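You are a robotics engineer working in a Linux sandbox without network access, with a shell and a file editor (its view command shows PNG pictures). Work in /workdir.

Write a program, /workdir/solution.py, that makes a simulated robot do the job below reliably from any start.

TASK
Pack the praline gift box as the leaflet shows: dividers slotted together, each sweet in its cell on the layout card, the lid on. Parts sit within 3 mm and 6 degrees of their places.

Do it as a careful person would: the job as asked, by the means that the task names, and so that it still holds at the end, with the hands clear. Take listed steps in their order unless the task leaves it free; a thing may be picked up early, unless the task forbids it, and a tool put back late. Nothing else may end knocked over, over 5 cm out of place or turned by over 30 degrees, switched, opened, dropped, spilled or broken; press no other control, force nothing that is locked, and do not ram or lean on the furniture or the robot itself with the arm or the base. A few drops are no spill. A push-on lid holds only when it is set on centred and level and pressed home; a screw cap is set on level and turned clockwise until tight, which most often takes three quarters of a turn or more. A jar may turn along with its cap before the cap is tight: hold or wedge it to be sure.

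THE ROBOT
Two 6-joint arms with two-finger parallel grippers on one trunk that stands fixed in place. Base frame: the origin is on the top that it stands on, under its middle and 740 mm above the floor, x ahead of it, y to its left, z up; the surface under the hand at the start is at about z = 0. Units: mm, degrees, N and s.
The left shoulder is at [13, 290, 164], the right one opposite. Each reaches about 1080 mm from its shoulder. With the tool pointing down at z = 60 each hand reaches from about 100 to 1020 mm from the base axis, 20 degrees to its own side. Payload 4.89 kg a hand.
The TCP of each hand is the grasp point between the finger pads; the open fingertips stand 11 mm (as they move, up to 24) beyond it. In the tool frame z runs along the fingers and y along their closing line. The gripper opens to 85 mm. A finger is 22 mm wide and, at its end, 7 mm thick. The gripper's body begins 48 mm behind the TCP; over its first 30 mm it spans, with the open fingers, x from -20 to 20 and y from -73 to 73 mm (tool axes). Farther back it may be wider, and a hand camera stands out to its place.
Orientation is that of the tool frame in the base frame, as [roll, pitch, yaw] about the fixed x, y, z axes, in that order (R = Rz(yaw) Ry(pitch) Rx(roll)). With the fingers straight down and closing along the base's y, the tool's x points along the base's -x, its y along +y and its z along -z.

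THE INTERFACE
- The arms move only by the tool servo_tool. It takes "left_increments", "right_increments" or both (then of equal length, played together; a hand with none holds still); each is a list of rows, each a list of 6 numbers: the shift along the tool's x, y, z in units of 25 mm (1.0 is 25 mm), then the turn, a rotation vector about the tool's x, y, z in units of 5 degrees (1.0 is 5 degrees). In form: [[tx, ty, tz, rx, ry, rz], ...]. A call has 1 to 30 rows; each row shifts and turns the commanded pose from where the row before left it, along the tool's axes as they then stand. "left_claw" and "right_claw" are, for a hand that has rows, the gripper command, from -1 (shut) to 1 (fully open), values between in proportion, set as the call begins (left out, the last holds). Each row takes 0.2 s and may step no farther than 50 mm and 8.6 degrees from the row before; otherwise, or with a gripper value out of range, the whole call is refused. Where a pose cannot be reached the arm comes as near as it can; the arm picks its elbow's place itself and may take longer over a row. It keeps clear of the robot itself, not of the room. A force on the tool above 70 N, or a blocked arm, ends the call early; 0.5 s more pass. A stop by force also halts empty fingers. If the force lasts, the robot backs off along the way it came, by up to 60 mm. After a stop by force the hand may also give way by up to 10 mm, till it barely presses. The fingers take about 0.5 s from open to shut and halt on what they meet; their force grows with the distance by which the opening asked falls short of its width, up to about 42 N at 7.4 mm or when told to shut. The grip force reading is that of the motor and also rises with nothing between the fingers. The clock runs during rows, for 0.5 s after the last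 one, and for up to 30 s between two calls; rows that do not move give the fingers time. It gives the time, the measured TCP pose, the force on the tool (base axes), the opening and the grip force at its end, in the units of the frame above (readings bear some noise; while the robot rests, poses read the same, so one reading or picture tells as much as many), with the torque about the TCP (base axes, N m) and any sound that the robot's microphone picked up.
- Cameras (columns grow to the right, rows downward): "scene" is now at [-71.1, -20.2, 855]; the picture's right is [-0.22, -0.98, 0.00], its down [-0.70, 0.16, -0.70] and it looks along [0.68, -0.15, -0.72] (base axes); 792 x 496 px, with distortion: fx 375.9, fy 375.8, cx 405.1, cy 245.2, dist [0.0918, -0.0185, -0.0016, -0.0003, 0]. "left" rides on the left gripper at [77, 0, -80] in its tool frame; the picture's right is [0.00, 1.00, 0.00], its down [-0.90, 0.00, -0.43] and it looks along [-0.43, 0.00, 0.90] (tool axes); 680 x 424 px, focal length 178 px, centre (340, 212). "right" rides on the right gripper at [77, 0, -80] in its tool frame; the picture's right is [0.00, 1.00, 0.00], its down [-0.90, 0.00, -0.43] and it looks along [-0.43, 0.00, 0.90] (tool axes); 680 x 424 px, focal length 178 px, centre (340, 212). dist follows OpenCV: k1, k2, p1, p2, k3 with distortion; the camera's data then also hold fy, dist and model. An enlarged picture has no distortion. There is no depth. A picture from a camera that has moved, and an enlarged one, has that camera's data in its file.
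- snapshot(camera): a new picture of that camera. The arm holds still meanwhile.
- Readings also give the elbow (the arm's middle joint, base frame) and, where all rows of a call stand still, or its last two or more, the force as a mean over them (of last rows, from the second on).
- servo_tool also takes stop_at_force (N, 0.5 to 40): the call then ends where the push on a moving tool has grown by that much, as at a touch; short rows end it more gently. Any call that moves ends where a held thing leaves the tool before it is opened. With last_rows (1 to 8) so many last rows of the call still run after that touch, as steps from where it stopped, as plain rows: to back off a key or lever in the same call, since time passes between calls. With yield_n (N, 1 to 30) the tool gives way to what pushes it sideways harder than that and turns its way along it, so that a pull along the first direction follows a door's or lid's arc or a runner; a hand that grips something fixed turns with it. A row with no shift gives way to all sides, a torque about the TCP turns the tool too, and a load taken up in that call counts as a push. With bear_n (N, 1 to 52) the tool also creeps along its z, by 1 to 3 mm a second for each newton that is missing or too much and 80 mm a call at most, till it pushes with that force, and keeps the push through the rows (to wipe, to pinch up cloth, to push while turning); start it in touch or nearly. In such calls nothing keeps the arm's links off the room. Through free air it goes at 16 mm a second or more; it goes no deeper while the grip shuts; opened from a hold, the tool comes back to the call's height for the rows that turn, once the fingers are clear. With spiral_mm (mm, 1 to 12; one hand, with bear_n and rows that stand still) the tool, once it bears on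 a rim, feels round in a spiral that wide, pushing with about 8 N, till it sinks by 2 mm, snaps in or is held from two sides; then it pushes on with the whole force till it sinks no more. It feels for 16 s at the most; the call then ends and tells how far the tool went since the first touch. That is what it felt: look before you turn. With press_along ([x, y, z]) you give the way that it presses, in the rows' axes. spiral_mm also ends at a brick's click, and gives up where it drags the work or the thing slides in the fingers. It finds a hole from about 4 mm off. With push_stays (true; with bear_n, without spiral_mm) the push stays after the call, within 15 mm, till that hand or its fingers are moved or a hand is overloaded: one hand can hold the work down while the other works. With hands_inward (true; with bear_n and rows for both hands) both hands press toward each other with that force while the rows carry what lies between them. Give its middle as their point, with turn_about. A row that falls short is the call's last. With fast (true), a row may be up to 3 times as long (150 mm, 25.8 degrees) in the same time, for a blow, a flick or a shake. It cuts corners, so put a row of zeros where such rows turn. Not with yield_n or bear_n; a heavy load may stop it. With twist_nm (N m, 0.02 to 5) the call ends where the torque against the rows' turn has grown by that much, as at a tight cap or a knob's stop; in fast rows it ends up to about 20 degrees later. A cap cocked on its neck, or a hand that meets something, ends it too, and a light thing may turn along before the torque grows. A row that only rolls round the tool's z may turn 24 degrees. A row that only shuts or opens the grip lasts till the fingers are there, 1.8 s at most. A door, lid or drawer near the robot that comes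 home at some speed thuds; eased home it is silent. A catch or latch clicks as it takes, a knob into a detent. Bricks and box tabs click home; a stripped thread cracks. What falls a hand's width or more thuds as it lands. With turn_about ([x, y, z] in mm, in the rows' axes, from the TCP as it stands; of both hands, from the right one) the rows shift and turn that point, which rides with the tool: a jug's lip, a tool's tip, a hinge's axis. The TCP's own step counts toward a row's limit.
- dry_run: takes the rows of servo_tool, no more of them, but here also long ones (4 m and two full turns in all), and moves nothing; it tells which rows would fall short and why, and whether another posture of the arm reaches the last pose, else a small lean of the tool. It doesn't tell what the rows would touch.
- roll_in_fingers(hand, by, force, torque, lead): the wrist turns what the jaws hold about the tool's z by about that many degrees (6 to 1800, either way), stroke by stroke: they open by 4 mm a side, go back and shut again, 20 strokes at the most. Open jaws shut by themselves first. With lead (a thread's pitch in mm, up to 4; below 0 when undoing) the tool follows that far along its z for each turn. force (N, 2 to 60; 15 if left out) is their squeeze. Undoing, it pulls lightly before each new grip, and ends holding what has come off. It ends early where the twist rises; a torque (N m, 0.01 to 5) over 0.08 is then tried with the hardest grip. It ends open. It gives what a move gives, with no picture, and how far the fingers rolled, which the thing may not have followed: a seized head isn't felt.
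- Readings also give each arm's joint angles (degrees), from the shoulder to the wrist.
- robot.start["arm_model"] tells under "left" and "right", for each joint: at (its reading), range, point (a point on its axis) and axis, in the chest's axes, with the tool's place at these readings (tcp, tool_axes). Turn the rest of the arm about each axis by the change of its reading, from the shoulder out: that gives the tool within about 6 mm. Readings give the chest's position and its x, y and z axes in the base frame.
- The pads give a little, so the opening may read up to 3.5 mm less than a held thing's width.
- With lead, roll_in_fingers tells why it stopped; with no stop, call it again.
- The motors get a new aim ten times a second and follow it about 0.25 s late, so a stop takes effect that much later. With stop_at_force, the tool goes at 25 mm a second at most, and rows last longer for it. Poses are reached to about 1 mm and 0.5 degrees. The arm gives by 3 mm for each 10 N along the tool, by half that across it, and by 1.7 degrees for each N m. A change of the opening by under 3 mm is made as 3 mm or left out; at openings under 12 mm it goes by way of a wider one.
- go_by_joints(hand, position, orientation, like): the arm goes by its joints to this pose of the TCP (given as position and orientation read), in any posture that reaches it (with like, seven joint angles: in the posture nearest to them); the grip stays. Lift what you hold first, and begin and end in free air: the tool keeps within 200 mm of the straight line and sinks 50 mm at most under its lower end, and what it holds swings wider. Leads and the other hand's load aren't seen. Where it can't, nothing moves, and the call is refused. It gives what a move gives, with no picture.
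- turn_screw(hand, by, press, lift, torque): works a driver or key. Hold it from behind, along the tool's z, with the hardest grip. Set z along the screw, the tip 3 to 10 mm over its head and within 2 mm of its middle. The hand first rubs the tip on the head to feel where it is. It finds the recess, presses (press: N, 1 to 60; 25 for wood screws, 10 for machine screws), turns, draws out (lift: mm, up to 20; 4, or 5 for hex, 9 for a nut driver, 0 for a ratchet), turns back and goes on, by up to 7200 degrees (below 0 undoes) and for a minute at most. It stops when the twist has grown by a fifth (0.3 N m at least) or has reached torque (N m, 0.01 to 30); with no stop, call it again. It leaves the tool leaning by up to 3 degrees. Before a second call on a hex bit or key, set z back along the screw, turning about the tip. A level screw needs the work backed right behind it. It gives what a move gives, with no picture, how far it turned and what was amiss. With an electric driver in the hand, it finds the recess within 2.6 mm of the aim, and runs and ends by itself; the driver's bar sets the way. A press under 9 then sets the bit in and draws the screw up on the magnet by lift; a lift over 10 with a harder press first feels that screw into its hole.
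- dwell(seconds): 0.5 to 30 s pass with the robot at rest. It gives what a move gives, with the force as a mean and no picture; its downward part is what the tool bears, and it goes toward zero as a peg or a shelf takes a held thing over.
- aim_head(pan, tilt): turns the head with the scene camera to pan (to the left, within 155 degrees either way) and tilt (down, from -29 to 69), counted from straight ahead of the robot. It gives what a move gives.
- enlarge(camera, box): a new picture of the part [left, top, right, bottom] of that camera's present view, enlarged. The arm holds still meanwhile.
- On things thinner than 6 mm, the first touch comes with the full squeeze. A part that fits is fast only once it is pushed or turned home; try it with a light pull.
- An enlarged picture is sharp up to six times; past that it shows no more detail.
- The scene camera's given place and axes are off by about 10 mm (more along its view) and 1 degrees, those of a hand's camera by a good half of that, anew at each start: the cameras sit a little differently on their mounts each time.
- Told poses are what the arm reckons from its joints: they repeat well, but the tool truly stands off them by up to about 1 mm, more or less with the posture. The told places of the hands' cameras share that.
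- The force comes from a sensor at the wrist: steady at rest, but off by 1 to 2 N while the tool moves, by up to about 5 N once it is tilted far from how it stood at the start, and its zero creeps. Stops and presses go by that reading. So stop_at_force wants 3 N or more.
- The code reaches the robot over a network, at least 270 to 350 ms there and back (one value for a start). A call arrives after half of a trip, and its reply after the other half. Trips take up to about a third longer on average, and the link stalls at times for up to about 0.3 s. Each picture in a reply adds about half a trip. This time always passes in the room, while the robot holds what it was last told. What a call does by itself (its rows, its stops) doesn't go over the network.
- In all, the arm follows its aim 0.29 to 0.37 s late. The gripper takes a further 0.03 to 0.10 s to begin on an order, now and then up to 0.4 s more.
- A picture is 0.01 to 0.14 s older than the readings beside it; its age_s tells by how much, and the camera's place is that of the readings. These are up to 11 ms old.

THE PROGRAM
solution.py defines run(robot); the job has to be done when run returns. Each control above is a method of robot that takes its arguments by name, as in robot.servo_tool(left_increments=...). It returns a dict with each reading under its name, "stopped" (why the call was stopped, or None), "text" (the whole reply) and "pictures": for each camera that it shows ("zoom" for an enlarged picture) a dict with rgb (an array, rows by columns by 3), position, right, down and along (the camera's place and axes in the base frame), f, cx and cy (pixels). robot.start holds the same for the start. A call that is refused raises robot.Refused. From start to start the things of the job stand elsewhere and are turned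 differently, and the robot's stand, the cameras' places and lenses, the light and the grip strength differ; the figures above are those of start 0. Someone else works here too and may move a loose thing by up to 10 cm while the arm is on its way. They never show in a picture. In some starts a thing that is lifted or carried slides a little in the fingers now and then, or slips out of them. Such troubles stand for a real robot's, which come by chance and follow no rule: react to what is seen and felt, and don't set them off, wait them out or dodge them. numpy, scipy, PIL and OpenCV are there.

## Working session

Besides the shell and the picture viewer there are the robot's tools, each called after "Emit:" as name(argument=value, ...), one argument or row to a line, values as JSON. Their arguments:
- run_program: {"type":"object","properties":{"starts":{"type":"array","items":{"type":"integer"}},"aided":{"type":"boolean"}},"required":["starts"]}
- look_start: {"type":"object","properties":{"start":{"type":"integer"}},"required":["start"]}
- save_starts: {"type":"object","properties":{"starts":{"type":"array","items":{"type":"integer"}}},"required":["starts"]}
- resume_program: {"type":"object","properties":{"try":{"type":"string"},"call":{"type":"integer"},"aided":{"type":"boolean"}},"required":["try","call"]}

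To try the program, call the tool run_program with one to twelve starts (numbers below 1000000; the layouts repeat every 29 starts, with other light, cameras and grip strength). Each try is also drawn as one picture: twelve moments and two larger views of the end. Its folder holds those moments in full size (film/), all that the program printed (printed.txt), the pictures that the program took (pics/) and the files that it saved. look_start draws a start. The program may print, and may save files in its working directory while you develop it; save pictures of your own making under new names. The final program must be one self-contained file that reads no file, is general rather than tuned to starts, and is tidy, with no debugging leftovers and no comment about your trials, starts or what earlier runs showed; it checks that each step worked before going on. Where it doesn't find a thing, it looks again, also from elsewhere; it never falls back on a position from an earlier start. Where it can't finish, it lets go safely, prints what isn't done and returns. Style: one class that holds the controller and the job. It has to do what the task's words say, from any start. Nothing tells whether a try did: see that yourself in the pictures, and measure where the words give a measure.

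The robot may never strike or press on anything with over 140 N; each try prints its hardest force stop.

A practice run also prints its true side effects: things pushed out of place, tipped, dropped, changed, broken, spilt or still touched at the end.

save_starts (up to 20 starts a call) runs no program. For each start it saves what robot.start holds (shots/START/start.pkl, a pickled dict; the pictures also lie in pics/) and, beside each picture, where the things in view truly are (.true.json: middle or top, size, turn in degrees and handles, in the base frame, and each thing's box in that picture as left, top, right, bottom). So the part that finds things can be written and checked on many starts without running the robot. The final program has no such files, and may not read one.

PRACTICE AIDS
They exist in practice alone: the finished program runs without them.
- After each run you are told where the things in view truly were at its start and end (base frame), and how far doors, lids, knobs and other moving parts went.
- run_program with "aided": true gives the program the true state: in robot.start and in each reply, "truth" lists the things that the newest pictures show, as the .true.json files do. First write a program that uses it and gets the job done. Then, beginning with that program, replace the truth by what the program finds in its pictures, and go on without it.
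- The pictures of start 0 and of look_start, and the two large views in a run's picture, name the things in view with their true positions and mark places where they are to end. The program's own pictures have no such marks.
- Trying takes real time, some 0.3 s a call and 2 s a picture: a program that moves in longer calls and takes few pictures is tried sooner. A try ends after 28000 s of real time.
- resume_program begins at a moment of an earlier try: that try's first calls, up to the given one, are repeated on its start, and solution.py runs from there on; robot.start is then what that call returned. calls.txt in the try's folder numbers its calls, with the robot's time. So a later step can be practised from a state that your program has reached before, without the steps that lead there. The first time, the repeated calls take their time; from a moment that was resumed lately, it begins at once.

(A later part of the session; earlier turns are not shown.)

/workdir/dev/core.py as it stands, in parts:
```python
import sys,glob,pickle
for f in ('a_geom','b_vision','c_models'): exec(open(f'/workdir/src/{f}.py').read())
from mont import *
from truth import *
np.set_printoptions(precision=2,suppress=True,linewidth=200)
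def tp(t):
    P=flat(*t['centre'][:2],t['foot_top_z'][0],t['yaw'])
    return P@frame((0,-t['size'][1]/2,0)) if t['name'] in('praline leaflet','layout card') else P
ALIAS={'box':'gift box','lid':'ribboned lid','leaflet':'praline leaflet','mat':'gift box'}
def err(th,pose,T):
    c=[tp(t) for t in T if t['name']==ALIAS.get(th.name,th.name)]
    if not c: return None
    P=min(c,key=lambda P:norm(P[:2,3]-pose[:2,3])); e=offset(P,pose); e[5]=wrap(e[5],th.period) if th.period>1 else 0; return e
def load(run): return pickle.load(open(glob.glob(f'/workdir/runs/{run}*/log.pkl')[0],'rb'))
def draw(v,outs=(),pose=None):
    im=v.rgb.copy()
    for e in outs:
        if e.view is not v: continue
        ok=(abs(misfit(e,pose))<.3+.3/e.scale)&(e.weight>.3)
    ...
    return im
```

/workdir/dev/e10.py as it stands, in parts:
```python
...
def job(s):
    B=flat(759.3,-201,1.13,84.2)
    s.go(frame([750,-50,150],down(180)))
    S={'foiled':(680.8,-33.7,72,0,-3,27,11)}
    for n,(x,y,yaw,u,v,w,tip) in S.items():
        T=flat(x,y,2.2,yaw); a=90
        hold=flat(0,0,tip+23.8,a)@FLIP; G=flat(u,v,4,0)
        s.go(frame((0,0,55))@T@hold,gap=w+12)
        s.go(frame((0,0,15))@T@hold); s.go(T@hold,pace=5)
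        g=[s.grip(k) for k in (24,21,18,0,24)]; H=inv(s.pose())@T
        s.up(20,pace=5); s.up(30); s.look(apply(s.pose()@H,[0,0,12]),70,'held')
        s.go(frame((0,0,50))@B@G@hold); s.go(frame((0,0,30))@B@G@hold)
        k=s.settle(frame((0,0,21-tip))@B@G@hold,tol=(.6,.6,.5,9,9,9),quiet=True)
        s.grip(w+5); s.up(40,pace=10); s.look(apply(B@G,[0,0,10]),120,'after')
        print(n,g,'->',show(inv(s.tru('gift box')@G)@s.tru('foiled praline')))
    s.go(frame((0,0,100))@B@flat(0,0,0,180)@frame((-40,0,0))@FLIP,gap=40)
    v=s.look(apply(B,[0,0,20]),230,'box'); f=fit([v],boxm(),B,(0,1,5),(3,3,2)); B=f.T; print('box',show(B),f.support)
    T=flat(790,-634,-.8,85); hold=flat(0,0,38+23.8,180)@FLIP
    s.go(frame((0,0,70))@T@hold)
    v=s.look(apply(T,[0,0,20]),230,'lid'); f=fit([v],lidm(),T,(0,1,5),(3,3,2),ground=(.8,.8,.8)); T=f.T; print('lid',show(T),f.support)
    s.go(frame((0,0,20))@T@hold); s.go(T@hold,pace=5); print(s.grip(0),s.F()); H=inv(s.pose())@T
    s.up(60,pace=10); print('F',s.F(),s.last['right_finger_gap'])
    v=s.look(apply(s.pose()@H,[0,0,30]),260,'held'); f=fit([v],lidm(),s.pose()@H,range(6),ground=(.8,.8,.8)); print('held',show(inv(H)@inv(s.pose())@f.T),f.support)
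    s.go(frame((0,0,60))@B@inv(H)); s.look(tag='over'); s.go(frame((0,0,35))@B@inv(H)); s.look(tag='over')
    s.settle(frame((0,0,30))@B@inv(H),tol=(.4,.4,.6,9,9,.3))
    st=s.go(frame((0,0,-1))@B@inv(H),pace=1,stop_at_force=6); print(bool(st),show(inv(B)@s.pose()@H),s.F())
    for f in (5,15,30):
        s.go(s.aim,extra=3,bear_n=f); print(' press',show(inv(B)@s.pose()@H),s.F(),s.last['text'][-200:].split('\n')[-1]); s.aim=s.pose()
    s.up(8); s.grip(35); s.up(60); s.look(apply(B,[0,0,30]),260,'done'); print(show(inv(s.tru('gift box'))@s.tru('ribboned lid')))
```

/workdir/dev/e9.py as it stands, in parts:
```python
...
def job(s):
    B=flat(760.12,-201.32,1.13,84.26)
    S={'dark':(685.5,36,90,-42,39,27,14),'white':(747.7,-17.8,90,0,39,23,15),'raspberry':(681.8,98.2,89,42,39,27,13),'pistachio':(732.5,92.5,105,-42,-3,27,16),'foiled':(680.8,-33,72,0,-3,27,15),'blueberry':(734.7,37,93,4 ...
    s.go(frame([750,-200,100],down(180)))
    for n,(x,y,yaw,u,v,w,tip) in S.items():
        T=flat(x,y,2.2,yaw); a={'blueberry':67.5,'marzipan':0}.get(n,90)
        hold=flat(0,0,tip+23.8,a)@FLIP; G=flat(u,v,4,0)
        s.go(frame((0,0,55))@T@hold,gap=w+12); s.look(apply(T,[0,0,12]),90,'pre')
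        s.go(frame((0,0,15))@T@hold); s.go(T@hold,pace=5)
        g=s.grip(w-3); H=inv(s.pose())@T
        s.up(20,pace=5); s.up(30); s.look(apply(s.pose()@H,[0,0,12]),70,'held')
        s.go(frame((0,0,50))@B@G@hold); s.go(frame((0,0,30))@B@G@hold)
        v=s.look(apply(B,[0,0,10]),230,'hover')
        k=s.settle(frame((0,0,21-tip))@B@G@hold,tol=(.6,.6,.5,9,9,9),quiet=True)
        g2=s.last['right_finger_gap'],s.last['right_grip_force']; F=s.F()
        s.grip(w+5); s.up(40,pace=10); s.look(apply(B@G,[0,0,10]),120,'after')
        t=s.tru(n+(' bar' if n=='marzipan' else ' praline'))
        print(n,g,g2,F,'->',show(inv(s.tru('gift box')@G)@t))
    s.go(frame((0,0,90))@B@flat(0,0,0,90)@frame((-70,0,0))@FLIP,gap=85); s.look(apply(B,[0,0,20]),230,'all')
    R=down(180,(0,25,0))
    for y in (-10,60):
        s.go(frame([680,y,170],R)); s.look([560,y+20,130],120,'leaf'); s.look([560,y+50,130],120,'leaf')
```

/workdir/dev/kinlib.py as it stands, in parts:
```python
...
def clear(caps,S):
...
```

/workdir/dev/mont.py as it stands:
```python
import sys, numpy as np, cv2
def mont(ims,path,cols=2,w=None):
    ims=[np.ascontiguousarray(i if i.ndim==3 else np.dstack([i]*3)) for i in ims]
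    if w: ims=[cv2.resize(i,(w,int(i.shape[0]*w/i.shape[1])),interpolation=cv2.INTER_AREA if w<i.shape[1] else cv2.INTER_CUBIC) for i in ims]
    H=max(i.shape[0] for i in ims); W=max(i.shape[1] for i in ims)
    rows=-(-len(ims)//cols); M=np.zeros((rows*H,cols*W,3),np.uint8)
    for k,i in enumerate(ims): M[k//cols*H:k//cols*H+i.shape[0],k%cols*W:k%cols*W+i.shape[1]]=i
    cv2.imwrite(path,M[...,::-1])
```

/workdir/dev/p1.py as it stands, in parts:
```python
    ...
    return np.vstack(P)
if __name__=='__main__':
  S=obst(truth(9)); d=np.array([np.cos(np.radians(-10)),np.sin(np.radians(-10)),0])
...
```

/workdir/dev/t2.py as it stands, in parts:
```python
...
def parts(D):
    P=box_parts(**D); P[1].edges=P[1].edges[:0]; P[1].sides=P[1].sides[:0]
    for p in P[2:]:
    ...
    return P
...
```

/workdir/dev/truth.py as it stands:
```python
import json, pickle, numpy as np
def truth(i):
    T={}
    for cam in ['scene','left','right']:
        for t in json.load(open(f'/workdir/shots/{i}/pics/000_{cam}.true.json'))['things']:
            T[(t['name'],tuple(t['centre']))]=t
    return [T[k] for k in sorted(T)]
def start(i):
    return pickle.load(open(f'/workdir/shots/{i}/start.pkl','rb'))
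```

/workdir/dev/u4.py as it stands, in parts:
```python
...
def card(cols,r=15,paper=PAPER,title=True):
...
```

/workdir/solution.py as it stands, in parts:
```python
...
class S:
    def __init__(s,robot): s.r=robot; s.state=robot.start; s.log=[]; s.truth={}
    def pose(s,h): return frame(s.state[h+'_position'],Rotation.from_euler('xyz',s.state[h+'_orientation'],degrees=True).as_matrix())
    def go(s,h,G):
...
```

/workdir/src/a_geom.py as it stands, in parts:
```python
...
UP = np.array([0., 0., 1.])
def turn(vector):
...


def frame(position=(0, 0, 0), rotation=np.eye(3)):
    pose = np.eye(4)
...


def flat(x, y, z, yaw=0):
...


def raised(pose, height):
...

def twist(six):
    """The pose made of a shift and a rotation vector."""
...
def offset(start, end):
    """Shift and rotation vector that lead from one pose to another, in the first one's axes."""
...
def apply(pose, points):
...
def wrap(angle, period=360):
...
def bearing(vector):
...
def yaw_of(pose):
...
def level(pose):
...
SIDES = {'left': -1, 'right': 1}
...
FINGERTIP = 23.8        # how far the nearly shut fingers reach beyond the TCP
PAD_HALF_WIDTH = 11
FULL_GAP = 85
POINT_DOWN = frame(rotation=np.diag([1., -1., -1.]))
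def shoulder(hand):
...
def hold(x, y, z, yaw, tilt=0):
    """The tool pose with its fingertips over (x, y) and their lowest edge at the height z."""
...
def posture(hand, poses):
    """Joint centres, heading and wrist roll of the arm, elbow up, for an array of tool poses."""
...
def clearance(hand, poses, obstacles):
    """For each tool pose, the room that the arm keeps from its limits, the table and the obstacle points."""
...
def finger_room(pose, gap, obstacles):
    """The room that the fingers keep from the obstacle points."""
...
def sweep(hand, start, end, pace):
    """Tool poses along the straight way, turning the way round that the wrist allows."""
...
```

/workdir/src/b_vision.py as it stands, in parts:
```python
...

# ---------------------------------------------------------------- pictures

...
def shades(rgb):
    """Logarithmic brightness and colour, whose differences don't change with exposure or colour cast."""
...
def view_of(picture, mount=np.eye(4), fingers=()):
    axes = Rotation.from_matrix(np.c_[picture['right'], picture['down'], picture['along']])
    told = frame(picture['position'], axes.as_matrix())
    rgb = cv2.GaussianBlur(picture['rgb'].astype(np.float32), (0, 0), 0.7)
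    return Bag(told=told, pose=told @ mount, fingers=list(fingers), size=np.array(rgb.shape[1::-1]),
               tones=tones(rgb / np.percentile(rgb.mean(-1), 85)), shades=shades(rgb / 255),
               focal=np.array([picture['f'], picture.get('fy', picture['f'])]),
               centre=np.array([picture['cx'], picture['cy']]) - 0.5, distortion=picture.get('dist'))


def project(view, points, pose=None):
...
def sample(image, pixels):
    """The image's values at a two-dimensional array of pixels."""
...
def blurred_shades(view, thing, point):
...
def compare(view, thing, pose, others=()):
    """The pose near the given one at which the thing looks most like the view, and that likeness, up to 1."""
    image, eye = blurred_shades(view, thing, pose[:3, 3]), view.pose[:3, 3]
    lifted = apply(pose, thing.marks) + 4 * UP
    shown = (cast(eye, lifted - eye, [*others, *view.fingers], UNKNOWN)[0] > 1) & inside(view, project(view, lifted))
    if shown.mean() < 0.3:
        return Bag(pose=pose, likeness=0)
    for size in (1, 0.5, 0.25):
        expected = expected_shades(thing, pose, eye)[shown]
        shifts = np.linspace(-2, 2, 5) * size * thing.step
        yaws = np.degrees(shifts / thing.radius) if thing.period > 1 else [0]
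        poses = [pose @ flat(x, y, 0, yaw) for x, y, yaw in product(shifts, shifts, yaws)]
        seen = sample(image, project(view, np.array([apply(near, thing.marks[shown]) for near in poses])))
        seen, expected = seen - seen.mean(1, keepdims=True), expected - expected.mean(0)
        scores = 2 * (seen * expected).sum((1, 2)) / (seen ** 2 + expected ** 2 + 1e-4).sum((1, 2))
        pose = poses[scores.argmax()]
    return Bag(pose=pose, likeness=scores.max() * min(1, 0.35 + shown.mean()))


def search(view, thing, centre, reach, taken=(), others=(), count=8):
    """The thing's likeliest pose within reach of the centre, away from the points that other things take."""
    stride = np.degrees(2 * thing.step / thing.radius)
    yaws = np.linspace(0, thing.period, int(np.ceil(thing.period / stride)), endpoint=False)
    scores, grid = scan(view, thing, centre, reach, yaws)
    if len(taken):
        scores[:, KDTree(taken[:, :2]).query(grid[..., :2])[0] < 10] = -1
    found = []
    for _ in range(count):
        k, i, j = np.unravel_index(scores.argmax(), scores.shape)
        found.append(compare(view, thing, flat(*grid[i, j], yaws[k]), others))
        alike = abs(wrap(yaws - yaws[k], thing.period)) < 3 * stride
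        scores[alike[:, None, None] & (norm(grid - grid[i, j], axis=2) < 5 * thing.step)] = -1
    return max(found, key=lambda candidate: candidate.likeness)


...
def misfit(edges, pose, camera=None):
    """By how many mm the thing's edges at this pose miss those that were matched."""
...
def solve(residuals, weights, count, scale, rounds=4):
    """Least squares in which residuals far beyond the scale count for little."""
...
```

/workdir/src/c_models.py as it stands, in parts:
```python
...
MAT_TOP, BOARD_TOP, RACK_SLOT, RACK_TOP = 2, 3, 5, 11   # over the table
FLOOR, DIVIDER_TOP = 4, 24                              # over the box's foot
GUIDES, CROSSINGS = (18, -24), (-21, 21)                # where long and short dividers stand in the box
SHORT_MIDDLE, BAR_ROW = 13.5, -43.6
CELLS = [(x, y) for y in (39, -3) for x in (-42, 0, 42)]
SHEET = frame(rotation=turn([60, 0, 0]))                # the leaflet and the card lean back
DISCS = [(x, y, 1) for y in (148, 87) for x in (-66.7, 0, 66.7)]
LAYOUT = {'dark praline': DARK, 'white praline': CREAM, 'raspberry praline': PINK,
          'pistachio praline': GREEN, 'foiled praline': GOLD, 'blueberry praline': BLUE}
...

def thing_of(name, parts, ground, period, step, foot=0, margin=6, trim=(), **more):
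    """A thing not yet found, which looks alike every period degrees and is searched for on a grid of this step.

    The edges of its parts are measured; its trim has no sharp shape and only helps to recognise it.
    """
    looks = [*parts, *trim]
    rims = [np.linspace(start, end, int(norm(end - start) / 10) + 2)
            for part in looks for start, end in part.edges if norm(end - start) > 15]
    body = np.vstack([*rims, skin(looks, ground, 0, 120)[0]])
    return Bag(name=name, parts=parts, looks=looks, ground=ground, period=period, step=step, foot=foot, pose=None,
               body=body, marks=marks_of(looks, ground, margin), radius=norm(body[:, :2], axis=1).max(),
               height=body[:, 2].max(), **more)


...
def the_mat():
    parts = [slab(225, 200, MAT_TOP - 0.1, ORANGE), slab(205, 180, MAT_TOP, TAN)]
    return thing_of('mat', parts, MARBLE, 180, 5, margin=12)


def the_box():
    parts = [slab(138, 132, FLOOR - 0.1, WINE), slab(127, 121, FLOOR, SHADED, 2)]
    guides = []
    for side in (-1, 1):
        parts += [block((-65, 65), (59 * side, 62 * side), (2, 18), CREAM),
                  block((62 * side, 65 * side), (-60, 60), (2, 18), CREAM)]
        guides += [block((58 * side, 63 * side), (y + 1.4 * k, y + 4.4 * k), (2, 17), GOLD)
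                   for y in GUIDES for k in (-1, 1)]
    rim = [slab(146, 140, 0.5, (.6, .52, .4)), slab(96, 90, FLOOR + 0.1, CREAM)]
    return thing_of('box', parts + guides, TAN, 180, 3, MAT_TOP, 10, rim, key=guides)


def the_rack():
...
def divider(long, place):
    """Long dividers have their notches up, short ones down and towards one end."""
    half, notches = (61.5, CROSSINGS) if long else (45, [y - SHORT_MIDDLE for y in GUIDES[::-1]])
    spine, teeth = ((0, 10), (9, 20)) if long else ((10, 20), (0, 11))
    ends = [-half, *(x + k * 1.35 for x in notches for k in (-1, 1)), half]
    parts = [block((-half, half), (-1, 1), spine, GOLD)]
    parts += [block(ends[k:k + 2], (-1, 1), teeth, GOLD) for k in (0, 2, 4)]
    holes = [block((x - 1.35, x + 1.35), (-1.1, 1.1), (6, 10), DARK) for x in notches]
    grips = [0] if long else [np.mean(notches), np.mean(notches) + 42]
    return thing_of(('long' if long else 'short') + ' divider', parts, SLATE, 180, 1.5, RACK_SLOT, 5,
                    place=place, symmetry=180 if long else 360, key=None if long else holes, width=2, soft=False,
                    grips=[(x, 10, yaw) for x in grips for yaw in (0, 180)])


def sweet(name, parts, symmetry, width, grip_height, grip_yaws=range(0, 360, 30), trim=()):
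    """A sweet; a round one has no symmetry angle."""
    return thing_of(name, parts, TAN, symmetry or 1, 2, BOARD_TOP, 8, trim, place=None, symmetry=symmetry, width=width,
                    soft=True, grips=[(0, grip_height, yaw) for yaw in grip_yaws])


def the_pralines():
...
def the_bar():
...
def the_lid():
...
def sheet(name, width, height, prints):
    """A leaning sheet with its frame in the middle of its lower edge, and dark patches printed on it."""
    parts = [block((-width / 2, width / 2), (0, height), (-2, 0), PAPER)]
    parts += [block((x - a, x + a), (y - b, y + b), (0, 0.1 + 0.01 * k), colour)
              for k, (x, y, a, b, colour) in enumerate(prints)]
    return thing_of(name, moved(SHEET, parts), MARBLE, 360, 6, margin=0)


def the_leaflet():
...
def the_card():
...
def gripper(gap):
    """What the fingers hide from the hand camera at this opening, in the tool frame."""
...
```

```bash
cd /workdir && python3 - <<'E'
s=open('src/b_vision.py').read()
s=s.replace('''    found = []
    for _ in range(count):
        k, i, j = np.unravel_index(scores.argmax(), scores.shape)
        found.append(compare(view, thing, flat(*grid[i, j], yaws[k]), others))
        alike = abs(wrap(yaws - yaws[k], thing.period)) < 3 * stride
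''','''    found = []
    while len(found) < 8 * count and sum(candidate.likeness > 0 for candidate in found) < count:
        k, i, j = np.unravel_index(scores.argmax(), scores.shape)
        found.append(compare(view, thing, flat(*grid[i, j], yaws[k]), others))
        alike = (abs(wrap(yaws - yaws[k], thing.period)) < 3 * stride) | (found[-1].likeness == 0)
''')
s=s.replace('''    image, eye = blurred_shades(view, thing, pose[:3, 3]), view.pose[:3, 3]
    lifted = apply(pose, thing.marks) + 4 * UP
''','''    eye, lifted = view.pose[:3, 3], apply(pose, thing.marks) + 4 * UP
''').replace('''        return Bag(pose=pose, likeness=0)
    for size''','''        return Bag(pose=pose, likeness=0)
    image = blurred_shades(view, thing, pose[:3, 3])
    for size''')
open('src/b_vision.py','w').write(s)
E
cat > src/d_job.py <<'E'


# ---------------------------------------------------------------- the job

ROW_UNITS = np.array([25, 25, 25, 5, 5, 5])
X, Y, Z, ROLL, PITCH, YAW = np.eye(6)
ROOM = 25               # what the arm should keep from everything
LEAST_ROOM = 6          # and what it must
ABOVE_ALL = 300         # a height that clears the leaflet and the card wherever they stand
LOOKOUT = 400
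TRIES = 5


class Trouble(Exception):
    """A step that didn't work."""


class Packer:
    """Finds the parts, packs them in the leaflet's order and checks each step."""

    def __init__(self, robot):
        self.robot, self.state = robot, robot.start
        self.hand = self.aim = self.held = None
        self.mount, self.table = np.eye(4), 0
        self.random = np.random.default_rng(0)
        self.mat, self.box, self.rack, self.lid = the_mat(), the_box(), the_rack(), the_lid()
        self.leaflet, self.card, self.bar, self.pralines = the_leaflet(), the_card(), the_bar(), the_pralines()
        self.dividers = [divider(True, flat(0, y, FLOOR)) for y in GUIDES]
        self.dividers += [divider(False, flat(x, SHORT_MIDDLE, FLOOR, 90)) for x in CROSSINGS]
        self.bar.place = flat(0, BAR_ROW, FLOOR)
        self.to_pack = [*self.dividers, *self.pralines, self.bar, self.lid]
        self.packed = []

    # ------------------------------------------------------------ what is known

    def known(self, *but):
        things = [self.mat, self.box, self.rack, self.leaflet, self.card, *self.to_pack]
        return [thing for thing in things if thing.pose is not None and thing not in but]

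    def bodies(self, *but):
        return [(thing.looks, self.pose() @ thing.in_hand if thing is self.held else thing.pose)
                for thing in self.known(*but)]

    def points(self, things):
        return np.vstack([np.zeros((0, 3))] + [apply(thing.pose, thing.body) for thing in things])

    def obstacles(self, *but):
        """Points on the things that stand high enough to meet the arm."""
        return self.points([thing for thing in self.known(self.held, *but) if thing.height > 40])

    def goal(self, thing):
        """The thing's place in the box, the way round that takes the least turning."""
        place = self.box.pose @ thing.place
        turned = yaw_of(thing.pose) - yaw_of(place)
        return place @ flat(0, 0, 0, turned - (wrap(turned, thing.symmetry) if thing.symmetry else 0))

    # ------------------------------------------------------------ moving

    def use(self, hand):
        self.hand = hand
        self.aim = self.pose()

    def reading(self, name):
        return self.state[f'{self.hand}_{name}']

    def pose(self):
        rotation = Rotation.from_euler('xyz', self.reading('orientation'), degrees=True)
        return frame(self.reading('position'), rotation.as_matrix())

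    def follow(self, poses, gap=None, **options):
        """Leads the tool through the poses, and tells why it stopped short if it did."""
        rows = [(offset(a, b) / ROW_UNITS).tolist() for a, b in zip([self.aim, *poses], poses)]
        if gap is not None:
            options[f'{self.hand}_claw'] = float(np.clip(2 * gap / FULL_GAP - 1, -1, 1))
        for first in range(0, len(rows), 30):
            batch = rows[first:first + 30]
            self.state = self.robot.servo_tool(**{f'{self.hand}_increments': batch}, **options)
            reached = poses[first + len(batch) - 1]
            error = offset(reached, self.pose())
            if self.state['stopped'] or abs(error).max() > 6:
                self.aim = self.pose()
                return self.state['stopped'] or 'the arm fell short'
            self.aim = reached @ twist(0.4 * error)
        return None

    def move(self, poses, **options):
        stopped = self.follow(poses, **options)
        if stopped:
            raise Trouble(stopped)

    def go(self, goal, pace=40, **options):
        self.move(sweep(self.hand, self.aim, goal, pace), **options)

    def rise(self, height, pace=20):
        self.go(raised(self.aim, height), pace)

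    def lower(self, depth, pace, force=5):
        """Goes straight down by the depth, or until the tool touches; tells how far it came."""
        start = self.pose()[2, 3]
        self.follow(sweep(self.hand, self.aim, raised(self.aim, -depth), pace), stop_at_force=force)
        return start - self.pose()[2, 3]

    def grip(self, gap):
        self.follow([self.aim] * 3, gap)

    def settle(self, goal, tolerance):
        """Brings the tool to the goal more closely than one move does, by coming back to it until it is there."""
        self.go(goal, 15)
        for attempt in range(40):
            if (abs(offset(goal, self.pose())) < np.array(tolerance) * (1 + attempt / 40)).all():
                return
            aside = raised(goal, 6) @ twist(self.random.uniform(-1, 1, 6) * [4, 4, 1, 1.5, 1.5, 1.5])
            self.move([aside, aside, goal])

    def underside(self, pose):
        """The height of the lowest point of the fingers and of what they hold."""
        points = [(x, 0, FINGERTIP) for x in (-PAD_HALF_WIDTH, PAD_HALF_WIDTH)]
        if self.held:
            points = np.vstack([points, apply(self.held.in_hand, self.held.body)])
        return apply(pose, points)[:, 2].min()

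    def headroom(self, poses):
        """The height that the fingers and what they hold need, to pass over everything along the poses."""
        if self.leaflet.pose is None or self.card.pose is None:
            return ABOVE_ALL
        width = 15 + max(self.reading('finger_gap') / 2 + 20, self.held.radius + 10 if self.held else 0)
        tips = np.array(poses)[:, :2] @ [0, 0, FINGERTIP, 1]
        points = self.points(self.known(self.held))
        return points[KDTree(tips).query(points[:, :2])[0] < width, 2].max(initial=20) + 14

    def way_to(self, goal):
        """The lowest way to the goal on which the arm stays clear, and the room that it leaves."""
        obstacles, best = self.obstacles(), None
        wanted = min(ROOM, *clearance(self.hand, [self.aim, goal], obstacles)) - 3
        least = self.headroom([self.aim, *sweep(self.hand, self.aim, goal, 15)])
        for extra in (0, 40, 90, 150, 240):
            ends = [raised(pose, max(0, least + extra - self.underside(pose))) for pose in (self.aim, goal)]
            stops = [self.aim, *ends, goal]
            poses = [pose for start, end in zip(stops, stops[1:]) if abs(offset(start, end)).max() > 0.01
                     for pose in sweep(self.hand, start, end, 25 if self.held else 45)] or [goal]
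            way = Bag(poses=poses, room=clearance(self.hand, poses, obstacles).min())
            if best is None or way.room > best.room:
                best = way
            if way.room >= wanted:
                break
        return best

    def travel(self, goal, gap=None):
        way = self.way_to(goal)
        if way.room < 0:
            raise Trouble('the arm has no clear way')
        self.move(way.poses, gap=gap)

    # ------------------------------------------------------------ looking

    def camera(self):
        """The hand camera's view at the start, moved to where the hand is now."""
        view, start = view_of(self.robot.start['pictures'][self.hand]), self.robot.start
        rotation = Rotation.from_euler('xyz', start[f'{self.hand}_orientation'], degrees=True)
        view.pose = self.pose() @ inv(frame(start[f'{self.hand}_position'], rotation.as_matrix())) @ view.told
        view.pose = view.pose @ self.mount
        return view

    def picture(self, points=None, margin=10):
        """A picture from the hand camera, enlarged to the points and a margin round them if they are given."""
        if points is None:
            return self.robot.snapshot(camera=self.hand)['pictures'][self.hand]
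        camera = self.camera()
        pixels = project(camera, points + margin * np.array(list(product((-1, 1), (-1, 1), (0,))))[:, None])
        low, high = pixels.min((0, 1)).clip(0, camera.size), pixels.max((0, 1)).clip(0, camera.size)
        half = np.maximum(high - low, camera.size / 6) / 2
        middle = ((low + high) / 2).clip(half, camera.size - half)
        box = np.r_[middle - half, middle + half].astype(int).tolist()
        return self.robot.enlarge(camera=self.hand, box=box)['pictures']['zoom']

    def look(self, points=None, margin=10):
        fingers = (gripper(self.reading('finger_gap')), self.pose())
        return view_of(self.picture(points, margin), self.mount, [fingers])

    def stand_over(self, point, distance, yaw=None, tilt=0, gap=None):
        """Brings the camera to this distance from the point, as near to the given yaw and tilt as is clear."""
        yaw = yaw_of(self.aim) if yaw is None else yaw
        eye = (inv(self.pose()) @ self.camera().pose)[:3, 3]
        options = np.array(list(product(range(-180, 180, 15), range(-50, 51, 10), (1, 0.85))))
        poses = np.array([flat(*point, yaw + spin) @ POINT_DOWN @ frame(rotation=turn([0, lean, 0]))
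                          @ frame(-eye - share * distance * UP) for spin, lean, share in options])
        room = clearance(self.hand, poses, self.obstacles())
        costs = abs(options - [0, tilt, 1]) @ [0.2, 1.5, 100] + 5 * (ROOM - room).clip(0)
        for k in np.argsort(costs)[:200]:
            if room[k] > LEAST_ROOM and self.underside(poses[k]) >= self.headroom([poses[k]]):
                way = self.way_to(poses[k])
                if way.room > 0:
                    return self.move(way.poses, gap=gap)
        raise Trouble('there is no clear place to look from')

    # ------------------------------------------------------------ finding and measuring

    def spot(self, view, thing, centre, reach):
        """Searches the view for the thing, and notes its pose if it is there."""
        rivals = [other for other in self.known(thing) if other in self.to_pack]
        found = search(view, thing, np.r_[centre[:2], self.table + thing.foot], reach,
                       self.points(rivals) if thing in self.to_pack else (), self.bodies(thing))
        if found.likeness > thing.sure:
            thing.pose = found.pose
        return found.likeness > thing.sure

    def find(self, things, centre, reach, distance):
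        """Searches for the things round the centre, from one standpoint after another."""
        missing = list(things)
        facing = yaw_of(self.box.pose if self.box.pose is not None else self.mat.pose) - 90
        for x, y, spin in ((0, 0, 0), (0, 0, 180), (0, 1, 0), (0, -1, 0), (0, 1, 180), (0, -1, 180),
                           (1, 0, 90), (-1, 0, -90), (0, 2.5, 30), (0, -2.5, -30)):
            point = apply(flat(*centre[:2], 0, facing), np.array([x, y, 0]) * min(reach, 200))
            try:
                self.stand_over(point, distance, facing + spin, gap=None if self.held else FULL_GAP)
            except Trouble:
                continue
            view = self.look()
            missing = [thing for thing in missing if not self.spot(view, thing, point, reach)]
            if not missing:
                return
        raise Trouble('could not find the ' + ', the '.join(thing.name for thing in missing))

    def measure(self, thing, views, spans=(5, 5, 4)):
        """Fits the thing's pose to the views, and tells whether they bear it out."""
        moves = [X, Y] + [YAW] * (thing.period > 1)
        spans = spans[:len(moves)]
        moves += [Z] * (len(views) > 1)
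        result = fit(views, thing.parts, thing.pose, np.array(moves), spans, self.bodies(thing), thing.ground)
        if result.support > 0.45:
            self.shift(thing, result.pose)
        return result.support > 0.45

    def shift(self, thing, pose):
        """Notes a thing's new pose; what is packed goes along with the box."""
        if thing is self.box:
            for content in self.packed:
                content.pose = pose @ inv(thing.pose) @ content.pose
        thing.pose = pose

    def locate(self, thing):
        """Measures the thing from above, and searches for it if it is no longer where it was."""
        for attempt in range(4):
            self.stand_over(apply(thing.pose, thing.height / 2 * UP), 165 + 0.8 * thing.radius,
                            yaw_of(self.aim) + 60 * attempt, gap=50)
            view = self.look(self.points([thing]), 14)
            seen = compare(view, thing, thing.pose, self.bodies(thing))
            if seen.likeness > thing.sure - 0.15:
                if thing not in self.packed and thing is not self.box:
                    thing.pose = seen.pose
                if self.measure(thing, [view]):
                    return view
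            self.find([thing], thing.pose[:3, 3], 130, 300)
        raise Trouble(f'could not measure the {thing.name}')

    def face(self, thing, views):
        """Turns a thing's pose the way round at which the views show its key parts."""
        period = 90 if thing is self.box else 180
        poses = [thing.pose @ flat(0, 0, 0, yaw) for yaw in range(0, 360, period)]
        supports = [np.mean([fit([view], thing.key, pose, np.array([X, Y]), None, [(thing.parts, pose)],
                                 thing.ground).support for view in views]) for pose in poses]
        thing.pose = poses[np.argmax(supports)]
        return supports

    def find_mat(self):
        """Searches all cameras' pictures for the mat, with the hands high up at one lookout after another."""
        for hand in SIDES:
            self.use(hand)
            self.rise(max(LOOKOUT - self.underside(self.aim), 0), 45)
        for x, y in ((520, 330), (420, 520), (560, 140), (300, 300)):
            found = []
            for hand, side in SIDES.items():
                self.use(hand)
                self.travel(hold(x, -side * y, LOOKOUT, 180), FULL_GAP)
            for camera in (*SIDES, 'scene'):
                view = view_of(self.robot.snapshot(camera=camera)['pictures'][camera])
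                found.append(search(view, self.mat, np.array([550., 0, 0]), 700))
            best = max(found, key=lambda candidate: candidate.likeness)
            if best.likeness > self.mat.sure:
                self.mat.pose = best.pose
                return
        raise Trouble('could not find the mat')

    def choose_hand(self):
        """The hand on the mat's side does the job, and the other waits out of its way."""
        worker, idle = sorted(SIDES, key=lambda hand: norm(shoulder(hand) - self.mat.pose[:3, 3]))
        self.use(idle)
        self.travel(hold(420, -560 * SIDES[idle], LOOKOUT, 180))
        self.use(worker)

    def calibrate(self):
        """Finds how the hand camera truly sits, from views of the box from several sides."""
        box, views = self.box, []
        ahead = bearing(box.pose[:3, 3] - shoulder(self.hand))
        for spin, tilt, distance in ((90, 0, 200), (180, 0, 190), (180, 20, 260), (270, 0, 190), (215, -20, 200)):
            self.stand_over(apply(box.pose, 10 * UP), distance, ahead + spin, tilt, FULL_GAP)
            views.append(self.look(self.points([box]), 16))
        self.measure(box, views[:1], (12, 12, 4))
        self.face(box, views[:1])
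        for spans in ((12, 12, 10, 2), (2, 2)):
            outlines = []
            for view in views:
                view.pose = view.told @ self.mount
                rough = fit([view], box.parts, box.pose, np.array([X, Y, Z, YAW]), spans, (), box.ground)
                outlines += fit([view], box.parts, rough.pose, np.eye(6), None, (), box.ground).outlines
            weights = np.concatenate([edges.weight for edges in outlines])
            for scale in (20, 2, 0.4):
                x = solve(lambda x: np.concatenate([
                    misfit(edges, box.pose @ twist(x[6:]), edges.view.told @ self.mount @ twist(x[:6]))
                    for edges in outlines]), weights, 12, scale)
                self.mount, box.pose = self.mount @ twist(x[:6]), box.pose @ twist(x[6:])
        for view in views:
            view.pose = view.told @ self.mount
        box.pose = level(box.pose)
        self.table = box.pose[2, 3] - MAT_TOP
        self.face(box, views)
        return self.measure(box, views, None)

    def read_card(self):
        """Gives each praline the cell in which the card shows its colour, and sorts them row by row."""
        discs = apply(self.card.pose @ SHEET, DISCS)
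        view = self.look(discs, 25)
        seen = sample(cv2.blur(view.shades, (15, 15)), project(view, discs)[None])[0]
        printed = shades([LAYOUT[praline.name] for praline in self.pralines])
        costs = norm((seen - seen.mean(0))[:, None] - (printed - printed.mean(0)), axis=2)
        self.pralines = [self.pralines[k] for k in linear_sum_assignment(costs)[1]]
        for praline, cell in zip(self.pralines, CELLS):
            praline.place = flat(*cell, FLOOR)
        self.to_pack = [*self.dividers, *self.pralines, self.bar, self.lid]

    def survey(self):
        self.find_mat()
        self.choose_hand()
        self.find([self.box], self.mat.pose[:3, 3], 110, 420)
        self.measure(self.box, [self.look(self.points([self.box]), 25)], (12, 12, 5))
        self.face(self.box, [self.look(self.points([self.box]), 15)])
        middle = self.box.pose[:3, 3]
        self.find([self.leaflet, self.card], middle, 600, 420)
        for _ in range(3):
            if self.calibrate():
                break
            self.mount = np.eye(4)
            self.find([self.box], middle, 130, 300)
        else:
            raise Trouble('could not calibrate the hand camera')
        self.mat.pose[2, 3] = self.table
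        self.find([self.leaflet, self.card, self.mat, self.rack, self.lid, *self.pralines[:3]], middle, 560, 380)
        self.read_card()
        seen = [praline.pose[:3, 3] for praline in self.pralines if praline.pose is not None]
        unseen = [praline for praline in self.pralines if praline.pose is None]
        self.find([*unseen, self.bar], np.median(seen, axis=0), 150, 280)
        self.find(self.dividers, self.rack.pose[:3, 3], 100, 220)

    # ------------------------------------------------------------ picking and placing

    def opening(self, thing):
        return thing.width + (12 if thing.soft else 18)

    def best_grip(self, thing, pose=None):
        """The tool's pose in the thing's frame that leaves most room at both ends, and that room."""
        pose = thing.pose if pose is None else pose
        goal = self.goal(Bag(pose=pose, place=thing.place, symmetry=thing.symmetry))
        leans = range(-45, 46, 5) if thing is self.lid else range(-20, 21, 10)
        options = [(x, height, yaw, lean) for x, height, yaw in thing.grips for lean in leans]
        grips = [hold(x, 0, height, yaw, lean) for x, height, yaw, lean in options]
        poses = np.array([[raised(end @ grip, lift) for end in (pose, goal) for lift in (0, 45)] for grip in grips])
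        room = clearance(self.hand, poses.reshape(-1, 4, 4), self.obstacles(thing)).reshape(len(grips), -1).min(1)
        near = self.points([other for other in self.known(thing) if other in self.to_pack])
        fingers = np.array([finger_room(pose @ grip, self.opening(thing), near) for grip in grips])
        rolls = posture(self.hand, poses[:, 0]).roll
        worth = (np.minimum(room, ROOM) + 3 * np.minimum(fingers, 6) - 0.02 * abs(rolls)
                 - abs(np.array(options)) @ [0.05, 0, 0, 0.4] - 100 * (room < LEAST_ROOM))
        return grips[worth.argmax()], room[worth.argmax()]

    def holding(self, thing):
        gap = self.reading('finger_gap')
        return gap > (thing.width - 2.6 if thing.soft else 0.6 * thing.width) and self.reading('grip_force') > 1.5

    def pick(self, thing, view_from_above):
        grip, room = self.best_grip(thing)
        if room < LEAST_ROOM:
            raise Trouble(f'the {thing.name} is out of reach')
        over = thing.height + 18 - self.underside(grip)
        self.travel(raised(thing.pose @ grip, over), self.opening(thing))
        views = [self.look(self.points([thing])), view_from_above]
        if not self.measure(thing, views, None):
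            raise Trouble(f'the {thing.name} has moved')
        if thing.key:
            self.face(thing, views)
        self.settle(raised(thing.pose @ grip, over - 12), (1, 0.4, 1, 9, 9, 0.5))
        depth = self.pose()[2, 3] - (thing.pose @ grip)[2, 3]
        if self.lower(depth, 3) < depth - 2:
            raise Trouble(f'the fingers met something over the {thing.name}')
        self.grip(thing.width - 3 if thing.soft else 0)
        if not self.holding(thing):
            raise Trouble(f'the fingers missed the {thing.name}')
        thing.in_hand = inv(grip @ twist(offset(thing.pose @ grip, self.pose()) * (X + Z + PITCH)))
        self.held = thing
        self.rise(12, 4)
        self.rise(20, 10)

    def put(self, thing, goal, entry, drop):
        """Lowers the held thing to the goal from the entry height above it, and lets go at the drop height."""
        tool = goal @ inv(thing.in_hand)
        self.settle(raised(tool, entry), (0.5, 0.3, 0.8, 9, 9, 0.2) if not thing.soft else (0.5, 0.5, 0.8, 9, 9, 9))
        depth = self.pose()[2, 3] - tool[2, 3] - drop
        if not self.holding(thing):
            raise Trouble(f'the {thing.name} slipped out')
        if self.lower(depth + (0 if drop else 2.5), 1, 6) < depth - 1.5:
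            self.rise(entry, 4)
            raise Trouble(f'the {thing.name} did not go all the way down')
        self.grip(thing.width + (5 if thing.soft else 13))
        self.held, thing.pose = None, goal
        self.rise(30, 10)

    def place(self, thing):
        tool = self.goal(thing) @ inv(thing.in_hand)
        self.travel(raised(tool, 42))
        if not self.measure(self.box, [self.look(self.points([self.box]))], (3, 3, 2)) and thing is not self.lid:
            raise Trouble('the box has moved')
        drop = max(0, self.box.pose[2, 3] + DIVIDER_TOP + 1 - self.underside(tool) - 0) if False else 0
        if thing.soft:
            tips = apply(tool, [(x, 0, FINGERTIP) for x in (-PAD_HALF_WIDTH, PAD_HALF_WIDTH)])[:, 2].min()
            drop = self.box.pose[2, 3] + DIVIDER_TOP + 1 - tips
        self.put(thing, self.goal(thing), 29 if thing is self.lid else 23, drop)

    def in_place(self, thing):
        error = offset(self.goal(thing), thing.pose)
        return norm(error[:3]) < 2.4 and abs(error[5]) < 4.5

    def let_go(self):
        """Puts what the hand still holds back where it came from, and draws the hand up."""
        thing = self.held
        if thing and self.holding(thing):
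            self.travel(raised(thing.pose @ inv(thing.in_hand), 30))
            self.put(thing, thing.pose, 12, 0)
        else:
            self.held = None
            self.grip(self.reading('finger_gap') + 10)
            self.rise(30, 10)

    def pack(self, thing):
        for _ in range(TRIES):
            try:
                view = self.locate(thing)
                if self.in_place(thing):
                    self.packed.append(thing)
                    return
                if thing is self.lid:
                    self.locate(self.box)
                self.pick(thing, view)
                self.place(thing)
            except Trouble as trouble:
                print(f'Trying again: {trouble}.')
                self.let_go()
        raise Trouble(f'the {thing.name} would not go into its place')

    def run(self):
        try:
            self.survey()
            for thing in self.to_pack:
                self.pack(thing)
            self.rise(80)
            print('The box is packed and its lid is on.')
        except Trouble as trouble:
            left = ', '.join(thing.name for thing in self.to_pack if thing not in self.packed)
            print(f'Gave up: {trouble}. Not packed: {left}.')


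def run(robot):
    Packer(robot).run()
E
sed -i '/if False else 0/c\        drop = 0' src/d_job.py
python3 - <<'E'
s=open('/workdir/src/c_models.py').read()
s=s.replace("trim=(), **more):","trim=(), sure=0.72, key=None, **more):")
s=s.replace("    return Bag(name=name, parts=parts, looks=looks,","    return Thing(name=name, parts=parts, looks=looks, sure=sure, key=key,")
s=s.replace('''def thing_of(''','''class Thing(Bag):
    __eq__ = object.__eq__


def thing_of(''',1)
s=s.replace("180, 5, margin=12)\n\n\ndef the_box","180, 5, margin=12, sure=0.5)\n\n\ndef the_box").replace("10, rim, key=guides)","10, rim, sure=0.5, key=guides)")
s=s.replace("360, 6, margin=0)","360, 6, margin=0, sure=0.65)").replace("RACK_SLOT, 5,","RACK_SLOT, 5, sure=0.65,").replace("8, trim, place=None","8, trim, sure=0.62, place=None")
open('/workdir/src/c_models.py','w').write(s)
E
cat > src/z_dev.py <<'E'


# ================================================================ dev harness
import pickle, time, traceback
np.set_printoptions(precision=2, suppress=True, linewidth=200)
ALIAS = {'box': 'gift box', 'lid': 'ribboned lid', 'leaflet': 'praline leaflet'}
_fit = fit
LAST = {}


def fit(*a, **k):
    r = _fit(*a, **k); LAST['fit'] = r; return r


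_search = search


def search(*a, **k):
    r = _search(*a, **k); LAST['search'] = r; return r


class Spy:
    def __init__(s, robot, dev): s.r, s.d, s.start, s.Refused, s.n = robot, dev, robot.start, robot.Refused, 0
    def __getattr__(s, name):
        def call(**k):
            r = getattr(s.r, name)(**k); s.n += 1; s.clock = r.get('clock', 0) or getattr(s, 'clock', 0)
            s.d.note(r)
            if r.get('stopped') and 'as much as was asked' not in r['stopped']: s.d.say('STOP', r['stopped'])
            if name in ('snapshot', 'enlarge'):
                p = r['pictures']['zoom' if name == 'enlarge' else k['camera']]
                fr = [f.name for f in traceback.extract_stack()[:-1] if f.name not in ('look', 'picture')]
                s.d.log.append(dict(tag=fr[-1], stack=fr[-4:], n=s.n, pic=p, cam=k['camera'], hand=s.d.hand, pose=s.d.pose(), mount=s.d.mount, gap=s.d.reading('finger_gap'),
                                    truth=r.get('truth'), cur=s.d.cur, table=s.d.table, held=(s.d.held.in_hand if s.d.held else None), poses=[(t.name, t.pose.copy()) for t in s.d.known()]))
            return r
        return call


class Dev(Packer):
    def __init__(s, robot):
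        s.log, s.truth, s.cur, s.lines = [], {}, '', []
        super().__init__(Spy(robot, s)); s.note(robot.start)
    def say(s, *a): s.lines.append(f'[{s.robot.n} #{len(s.log)}] ' + ' '.join(map(str, a)))
    def note(s, r):
        T = r.get('truth') or []
        for n in set(t['name'] for t in T): s.truth[n] = [t for t in T if t['name'] == n]
    def err(s, th, pose=None):
        pose = th.pose if pose is None else pose
        c = s.truth.get(ALIAS.get(th.name, th.name))
        if not c or pose is None: return ''
        def tp(t):
            P = flat(*t['centre'][:2], t['foot_top_z'][0], t['yaw'])
            return P @ frame((0, -t['size'][1] / 2, 0)) if th.height > 100 else P
        t = min(c, key=lambda t: norm(tp(t)[:2, 3] - pose[:2, 3])); e = offset(tp(t), pose); e[5] = wrap(e[5], getattr(th, 'symmetry', 360) or 1e-3)
        return f"err {e[[0, 1, 2, 5]].round(1)}" + (f" TILT {t['tilt']}" if t['tilt'] else '')
    def spot(s, view, th, c, r):
        ok = super().spot(view, th, c, r); f = LAST['search']; s.say('spot', th.name, ok, f'{f.likeness:.2f}', s.err(th, f.pose)); return ok
    def measure(s, th, views, *a, **k):
        before = th.pose; ok = super().measure(th, views, *a, **k); f = LAST['fit']
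        s.say('measure', th.name, len(views), ok, f'{f.support:.2f}', 'moved', offset(before, f.pose)[[0, 1, 2, 5]].round(1), s.err(th, f.pose)); return ok
    def face(s, th, views):
        r = super().face(th, views); s.say('face', th.name, np.array(r), s.err(th)); return r
    def calibrate(s):
        r = super().calibrate(); s.say('mount', offset(np.eye(4), s.mount), 'table', round(s.table, 2)); return r
    def best_grip(s, th, pose=None):
        g, room = super().best_grip(th, pose)
        if pose is None: s.say('grip', th.name, g[:3, 3].round(), 'lean', round(np.degrees(np.arccos(-g[2, 2]))), 'room', round(room))
        return g, room
    def grip(s, gap):
        super().grip(gap); s.say('gap', round(gap, 1), '->', s.reading('finger_gap'), s.reading('grip_force'))
    def lower(s, depth, *a):
        d = super().lower(depth, *a); s.say('lower', round(depth, 1), '->', round(d, 1), s.reading('force')); return d
    def put(s, th, *a):
        s.look(apply(s.pose() @ th.in_hand, th.body))
        s.say('inhand', th.name, s.reading('finger_gap'), s.reading('grip_force'), s.err(th, s.pose() @ th.in_hand)); super().put(th, *a)
    def in_place(s, th):
        r = super().in_place(th); e = offset(s.goal(th), th.pose)[[0, 1, 2, 5]]
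        if norm(e[:2]) < 30: s.say('IN PLACE', th.name, r, e.round(1))
        return r
    def let_go(s):
        s.say('LET GO', traceback.format_exc().strip().split('\n')[-1]); super().let_go()
    def pack(s, th):
        s.cur = th.name; s.say('=====', th.name); super().pack(th)


def run(robot):
    d = Dev(robot); t0 = time.time()
    try: d.run()
    finally:
        open('trace.txt', 'w').write('\n'.join(d.lines) + '\n')
        for l in d.log: l['pic'] = dict(l['pic'], rgb=None, png=cv2.imencode('.jpg', l['pic']['rgb'][..., ::-1], [1, 97, cv2.IMWRITE_JPEG_SAMPLING_FACTOR, cv2.IMWRITE_JPEG_SAMPLING_FACTOR_444])[1])
        pickle.dump(d.log, open('log.pkl', 'wb')); print('calls', d.robot.n, 'pics', len(d.log), 'cpu', round(time.process_time()), 'wall', round(time.time() - t0))
E
cat > build.sh <<'E'
#!/bin/bash
cd /workdir
cat src/a_geom.py src/b_vision.py src/c_models.py src/d_job.py > solution.py
[ "$1" = dev ] && cat src/z_dev.py >> solution.py
[ -n "$2" ] && cat $2 >> solution.py
python3 -c "import ast;ast.parse(open('solution.py').read())" && wc -l solution.py
E
chmod +x build.sh; ./build.sh dev; df -h . | tail -1; du -sh runs
```

```text
1171 solution.py
/dev/vda        252G  2.0G   80G   3% /
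393M	runs
```

Emit:
run_program(
  starts=[1],
  aided=true,
)

```text
start 1: the program crashed; ended at 67 s after 26 calls; force stops 0; side effects: none; picture: runs/019_start1/film.png
truly, at the start (base frame, mm): gift box middle [761.0, -202.0, 11.0], turned 85.0 degrees; long divider middle [728.0, -415.0, 15.0], turned 90.0 degrees; short divider middle [816.0, -415.0, 15.0], turned 90.0 degrees; long divider middle [684.0, -415.0, 15.0], turned 90.0 degrees; short divider middle [772.0, -415.0, 15.0], turned 90.0 degrees; dark praline middle [686.0, 36.0, 16.0], turned 90.0 degrees; white praline middle [748.0, -18.0, 15.0], turned 90.0 degrees; raspberry praline middle [682.0, 98.0, 16.0], turned 89.0 degrees; pistachio praline middle [733.0, 92.0, 15.0], turned 105.0 degrees; foiled praline middle [681.0, -33.0, 16.0], turned 72.0 degrees; blueberry praline middle [735.0, 37.0, 15.0], turned 93.0 degrees; marzipan bar middle [796.0, 15.0, 15.0], turned 98.0 degrees; ribboned lid middle [790.0, -634.0, 26.0], turned 85.0 degrees; layout card middle [482.0, -425.0, 89.0], turned 70.0 degrees; praline leaflet middle [530.0, -67.0, 133.0], turned 91.0 degrees
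truly, at the end (base frame, mm): gift box middle [761.0, -202.0, 11.0], turned 85.0 degrees; long divider middle [728.0, -415.0, 15.0], turned 90.0 degrees; short divider middle [816.0, -415.0, 15.0], turned 90.0 degrees; long divider middle [684.0, -415.0, 15.0], turned 90.0 degrees; short divider middle [772.0, -415.0, 15.0], turned 90.0 degrees; dark praline middle [686.0, 36.0, 16.0], turned 90.0 degrees; white praline middle [748.0, -18.0, 15.0], turned 90.0 degrees; raspberry praline middle [682.0, 98.0, 16.0], turned 89.0 degrees; pistachio praline middle [733.0, 92.0, 15.0], turned 105.0 degrees; foiled praline middle [681.0, -33.0, 16.0], turned 72.0 degrees; blueberry praline middle [735.0, 37.0, 15.0], turned 93.0 degrees; marzipan bar middle [796.0, 15.0, 15.0], turned 98.0 degrees; ribboned lid middle [790.0, -634.0, 26.0], turned 85.0 degrees; praline leaflet middle [530.0, -67.0, 133.0], turned 91.0 degrees; layout card middle [482.0, -425.0, 89.0], turned 70.0 degrees
calls 26 pics 13 cpu 18 wall 67
Traceback (most recent call last):
  File "solution.py", line 1167, in run
    try: d.run()
         ~~~~~^^
  File "solution.py", line 1069, in run
    self.survey()
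    ~~~~~~~~~~~^^
  File "solution.py", line 949, in survey
    if self.calibrate():
       ~~~~~~~~~~~~~~^^
  File "solution.py", line 1143, in calibrate
    r = super().calibrate(); s.say('mount', offset(np.eye(4), s.mount), 'table', round(s.table, 2)); return r
  File "solution.py", line 926, in calibrate
    return self.measure(box, views, None)
           ~~~~~~~~~~~~^^^^^^^^^^^^^^^^^^
  File "solution.py", line 1138, in measure
    before = th.pose; ok = super().measure(th, views, *a, **k); f = LAST['fit']
                           ~~~~~~~~~~~~~~~^^^^^^^^^^^^^^^^^^^^
  File "solution.py", line 836, in measure
    spans = spans[:len(moves)]
            ~~~~~^^^^^^^^^^^^^
TypeError: 'NoneType' object is not subscriptable
```

```bash
cd /workdir && cat runs/019_start1/trace.txt; sed -i 's/        spans = spans\[:len(moves)\]/        spans = spans and spans[:len(moves)]/' src/d_job.py; cat > dev/showlog.py <<'E'
import sys,pickle,glob
sys.path.insert(0,'/workdir/dev')
from mont import *
def rgb(l):
    p=l['pic']
    if p['rgb'] is None: p['rgb']=np.ascontiguousarray(cv2.imdecode(p['png'],1)[...,::-1])
    return p['rgb']
if __name__=='__main__':
    run=sys.argv[1]; sel=sys.argv[2].split(',')
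    S=[]
    for f in sorted(glob.glob(f'/workdir/runs/{run}*/log.pkl')):
        L=pickle.load(open(f,'rb'))
        for i,l in enumerate(L):
            if any(s=='all' or s==l['tag'] or s==str(i+1) or ('-' in s and int(s.split('-')[0])<=i+1<=int(s.split('-')[1])) or s==l['tag']+':'+l.get('cur','')[:4] for s in sel): S.append((f.split('/')[-2][9:],i+1,l))
    cols=int(sys.argv[3]) if len(sys.argv)>3 else 3; W=min(680,1680//cols); H=W*424//680; ims=[]
    for n,i,l in S[:40]:
        im=rgb(l); k=min(W/im.shape[1],H/im.shape[0]); im=cv2.resize(im,None,fx=k,fy=k,interpolation=cv2.INTER_AREA)
        cv2.putText(im,f"{n}#{i} {l['tag']}",(3,14),0,.5,(255,0,0),1); ims.append(im)
    mont(ims,'/workdir/dev/a.png',cols); print([rgb(l).shape[:2] for _,_,l in S[:40]])
E
sed -i 's/^def load(run).*/from showlog import rgb\ndef load(run):\n    L=pickle.load(open(glob.glob(f"\/workdir\/runs\/{run}*\/log.pkl")[0],"rb"))\n    return L\ndef lv(l):\n    rgb(l); v=view_of(l["pic"],l["mount"],[(gripper(l["gap"]),l["pose"])] if l["cam"]==l["hand"] else []); v.rgb=l["pic"]["rgb"]; return v/' dev/core.py; python3 dev/showlog.py 019 all 4; ./build.sh dev
```

```text
[10 #4] spot box True 0.62 err [ 9.3  9.3  0.  92. ]
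[11 #5] measure box 1 True 0.50 moved [-0.7  9.7  0.  -2. ] err [-0.4  8.3  0.  90. ]
[12 #6] face box [0.   0.16 0.11 0.15] err [  -0.4    8.3    0.  -180. ]
[14 #7] spot leaflet False 0.44 err [ 197.4 -644.8    0.   122.2]
[14 #7] spot layout card True 0.92 err [-19.5   1.2   0.    0.3]
[16 #8] spot leaflet True 0.78 err [ 7.8 14.7  0.  -1.7]
[26 #13] measure box 1 False 0.31 moved [ 0.4 10.6  0.  -0.2] err [ -0.7  -2.4   0.  179.9]
[26 #13] face box [0.04 0.04 0.03 0.04] err [  -0.4    8.3    0.  -180. ]
[26 #13] face box [0.36 0.07 0.68 0.13] err [ 0.4  0.7 -1.  -0.3]
[(424, 680), (424, 680), (496, 792), (424, 680), (424, 680), (424, 680), (424, 680), (424, 680), (424, 680), (424, 680), (424, 680), (424, 680), (424, 680)]
1171 solution.py
```

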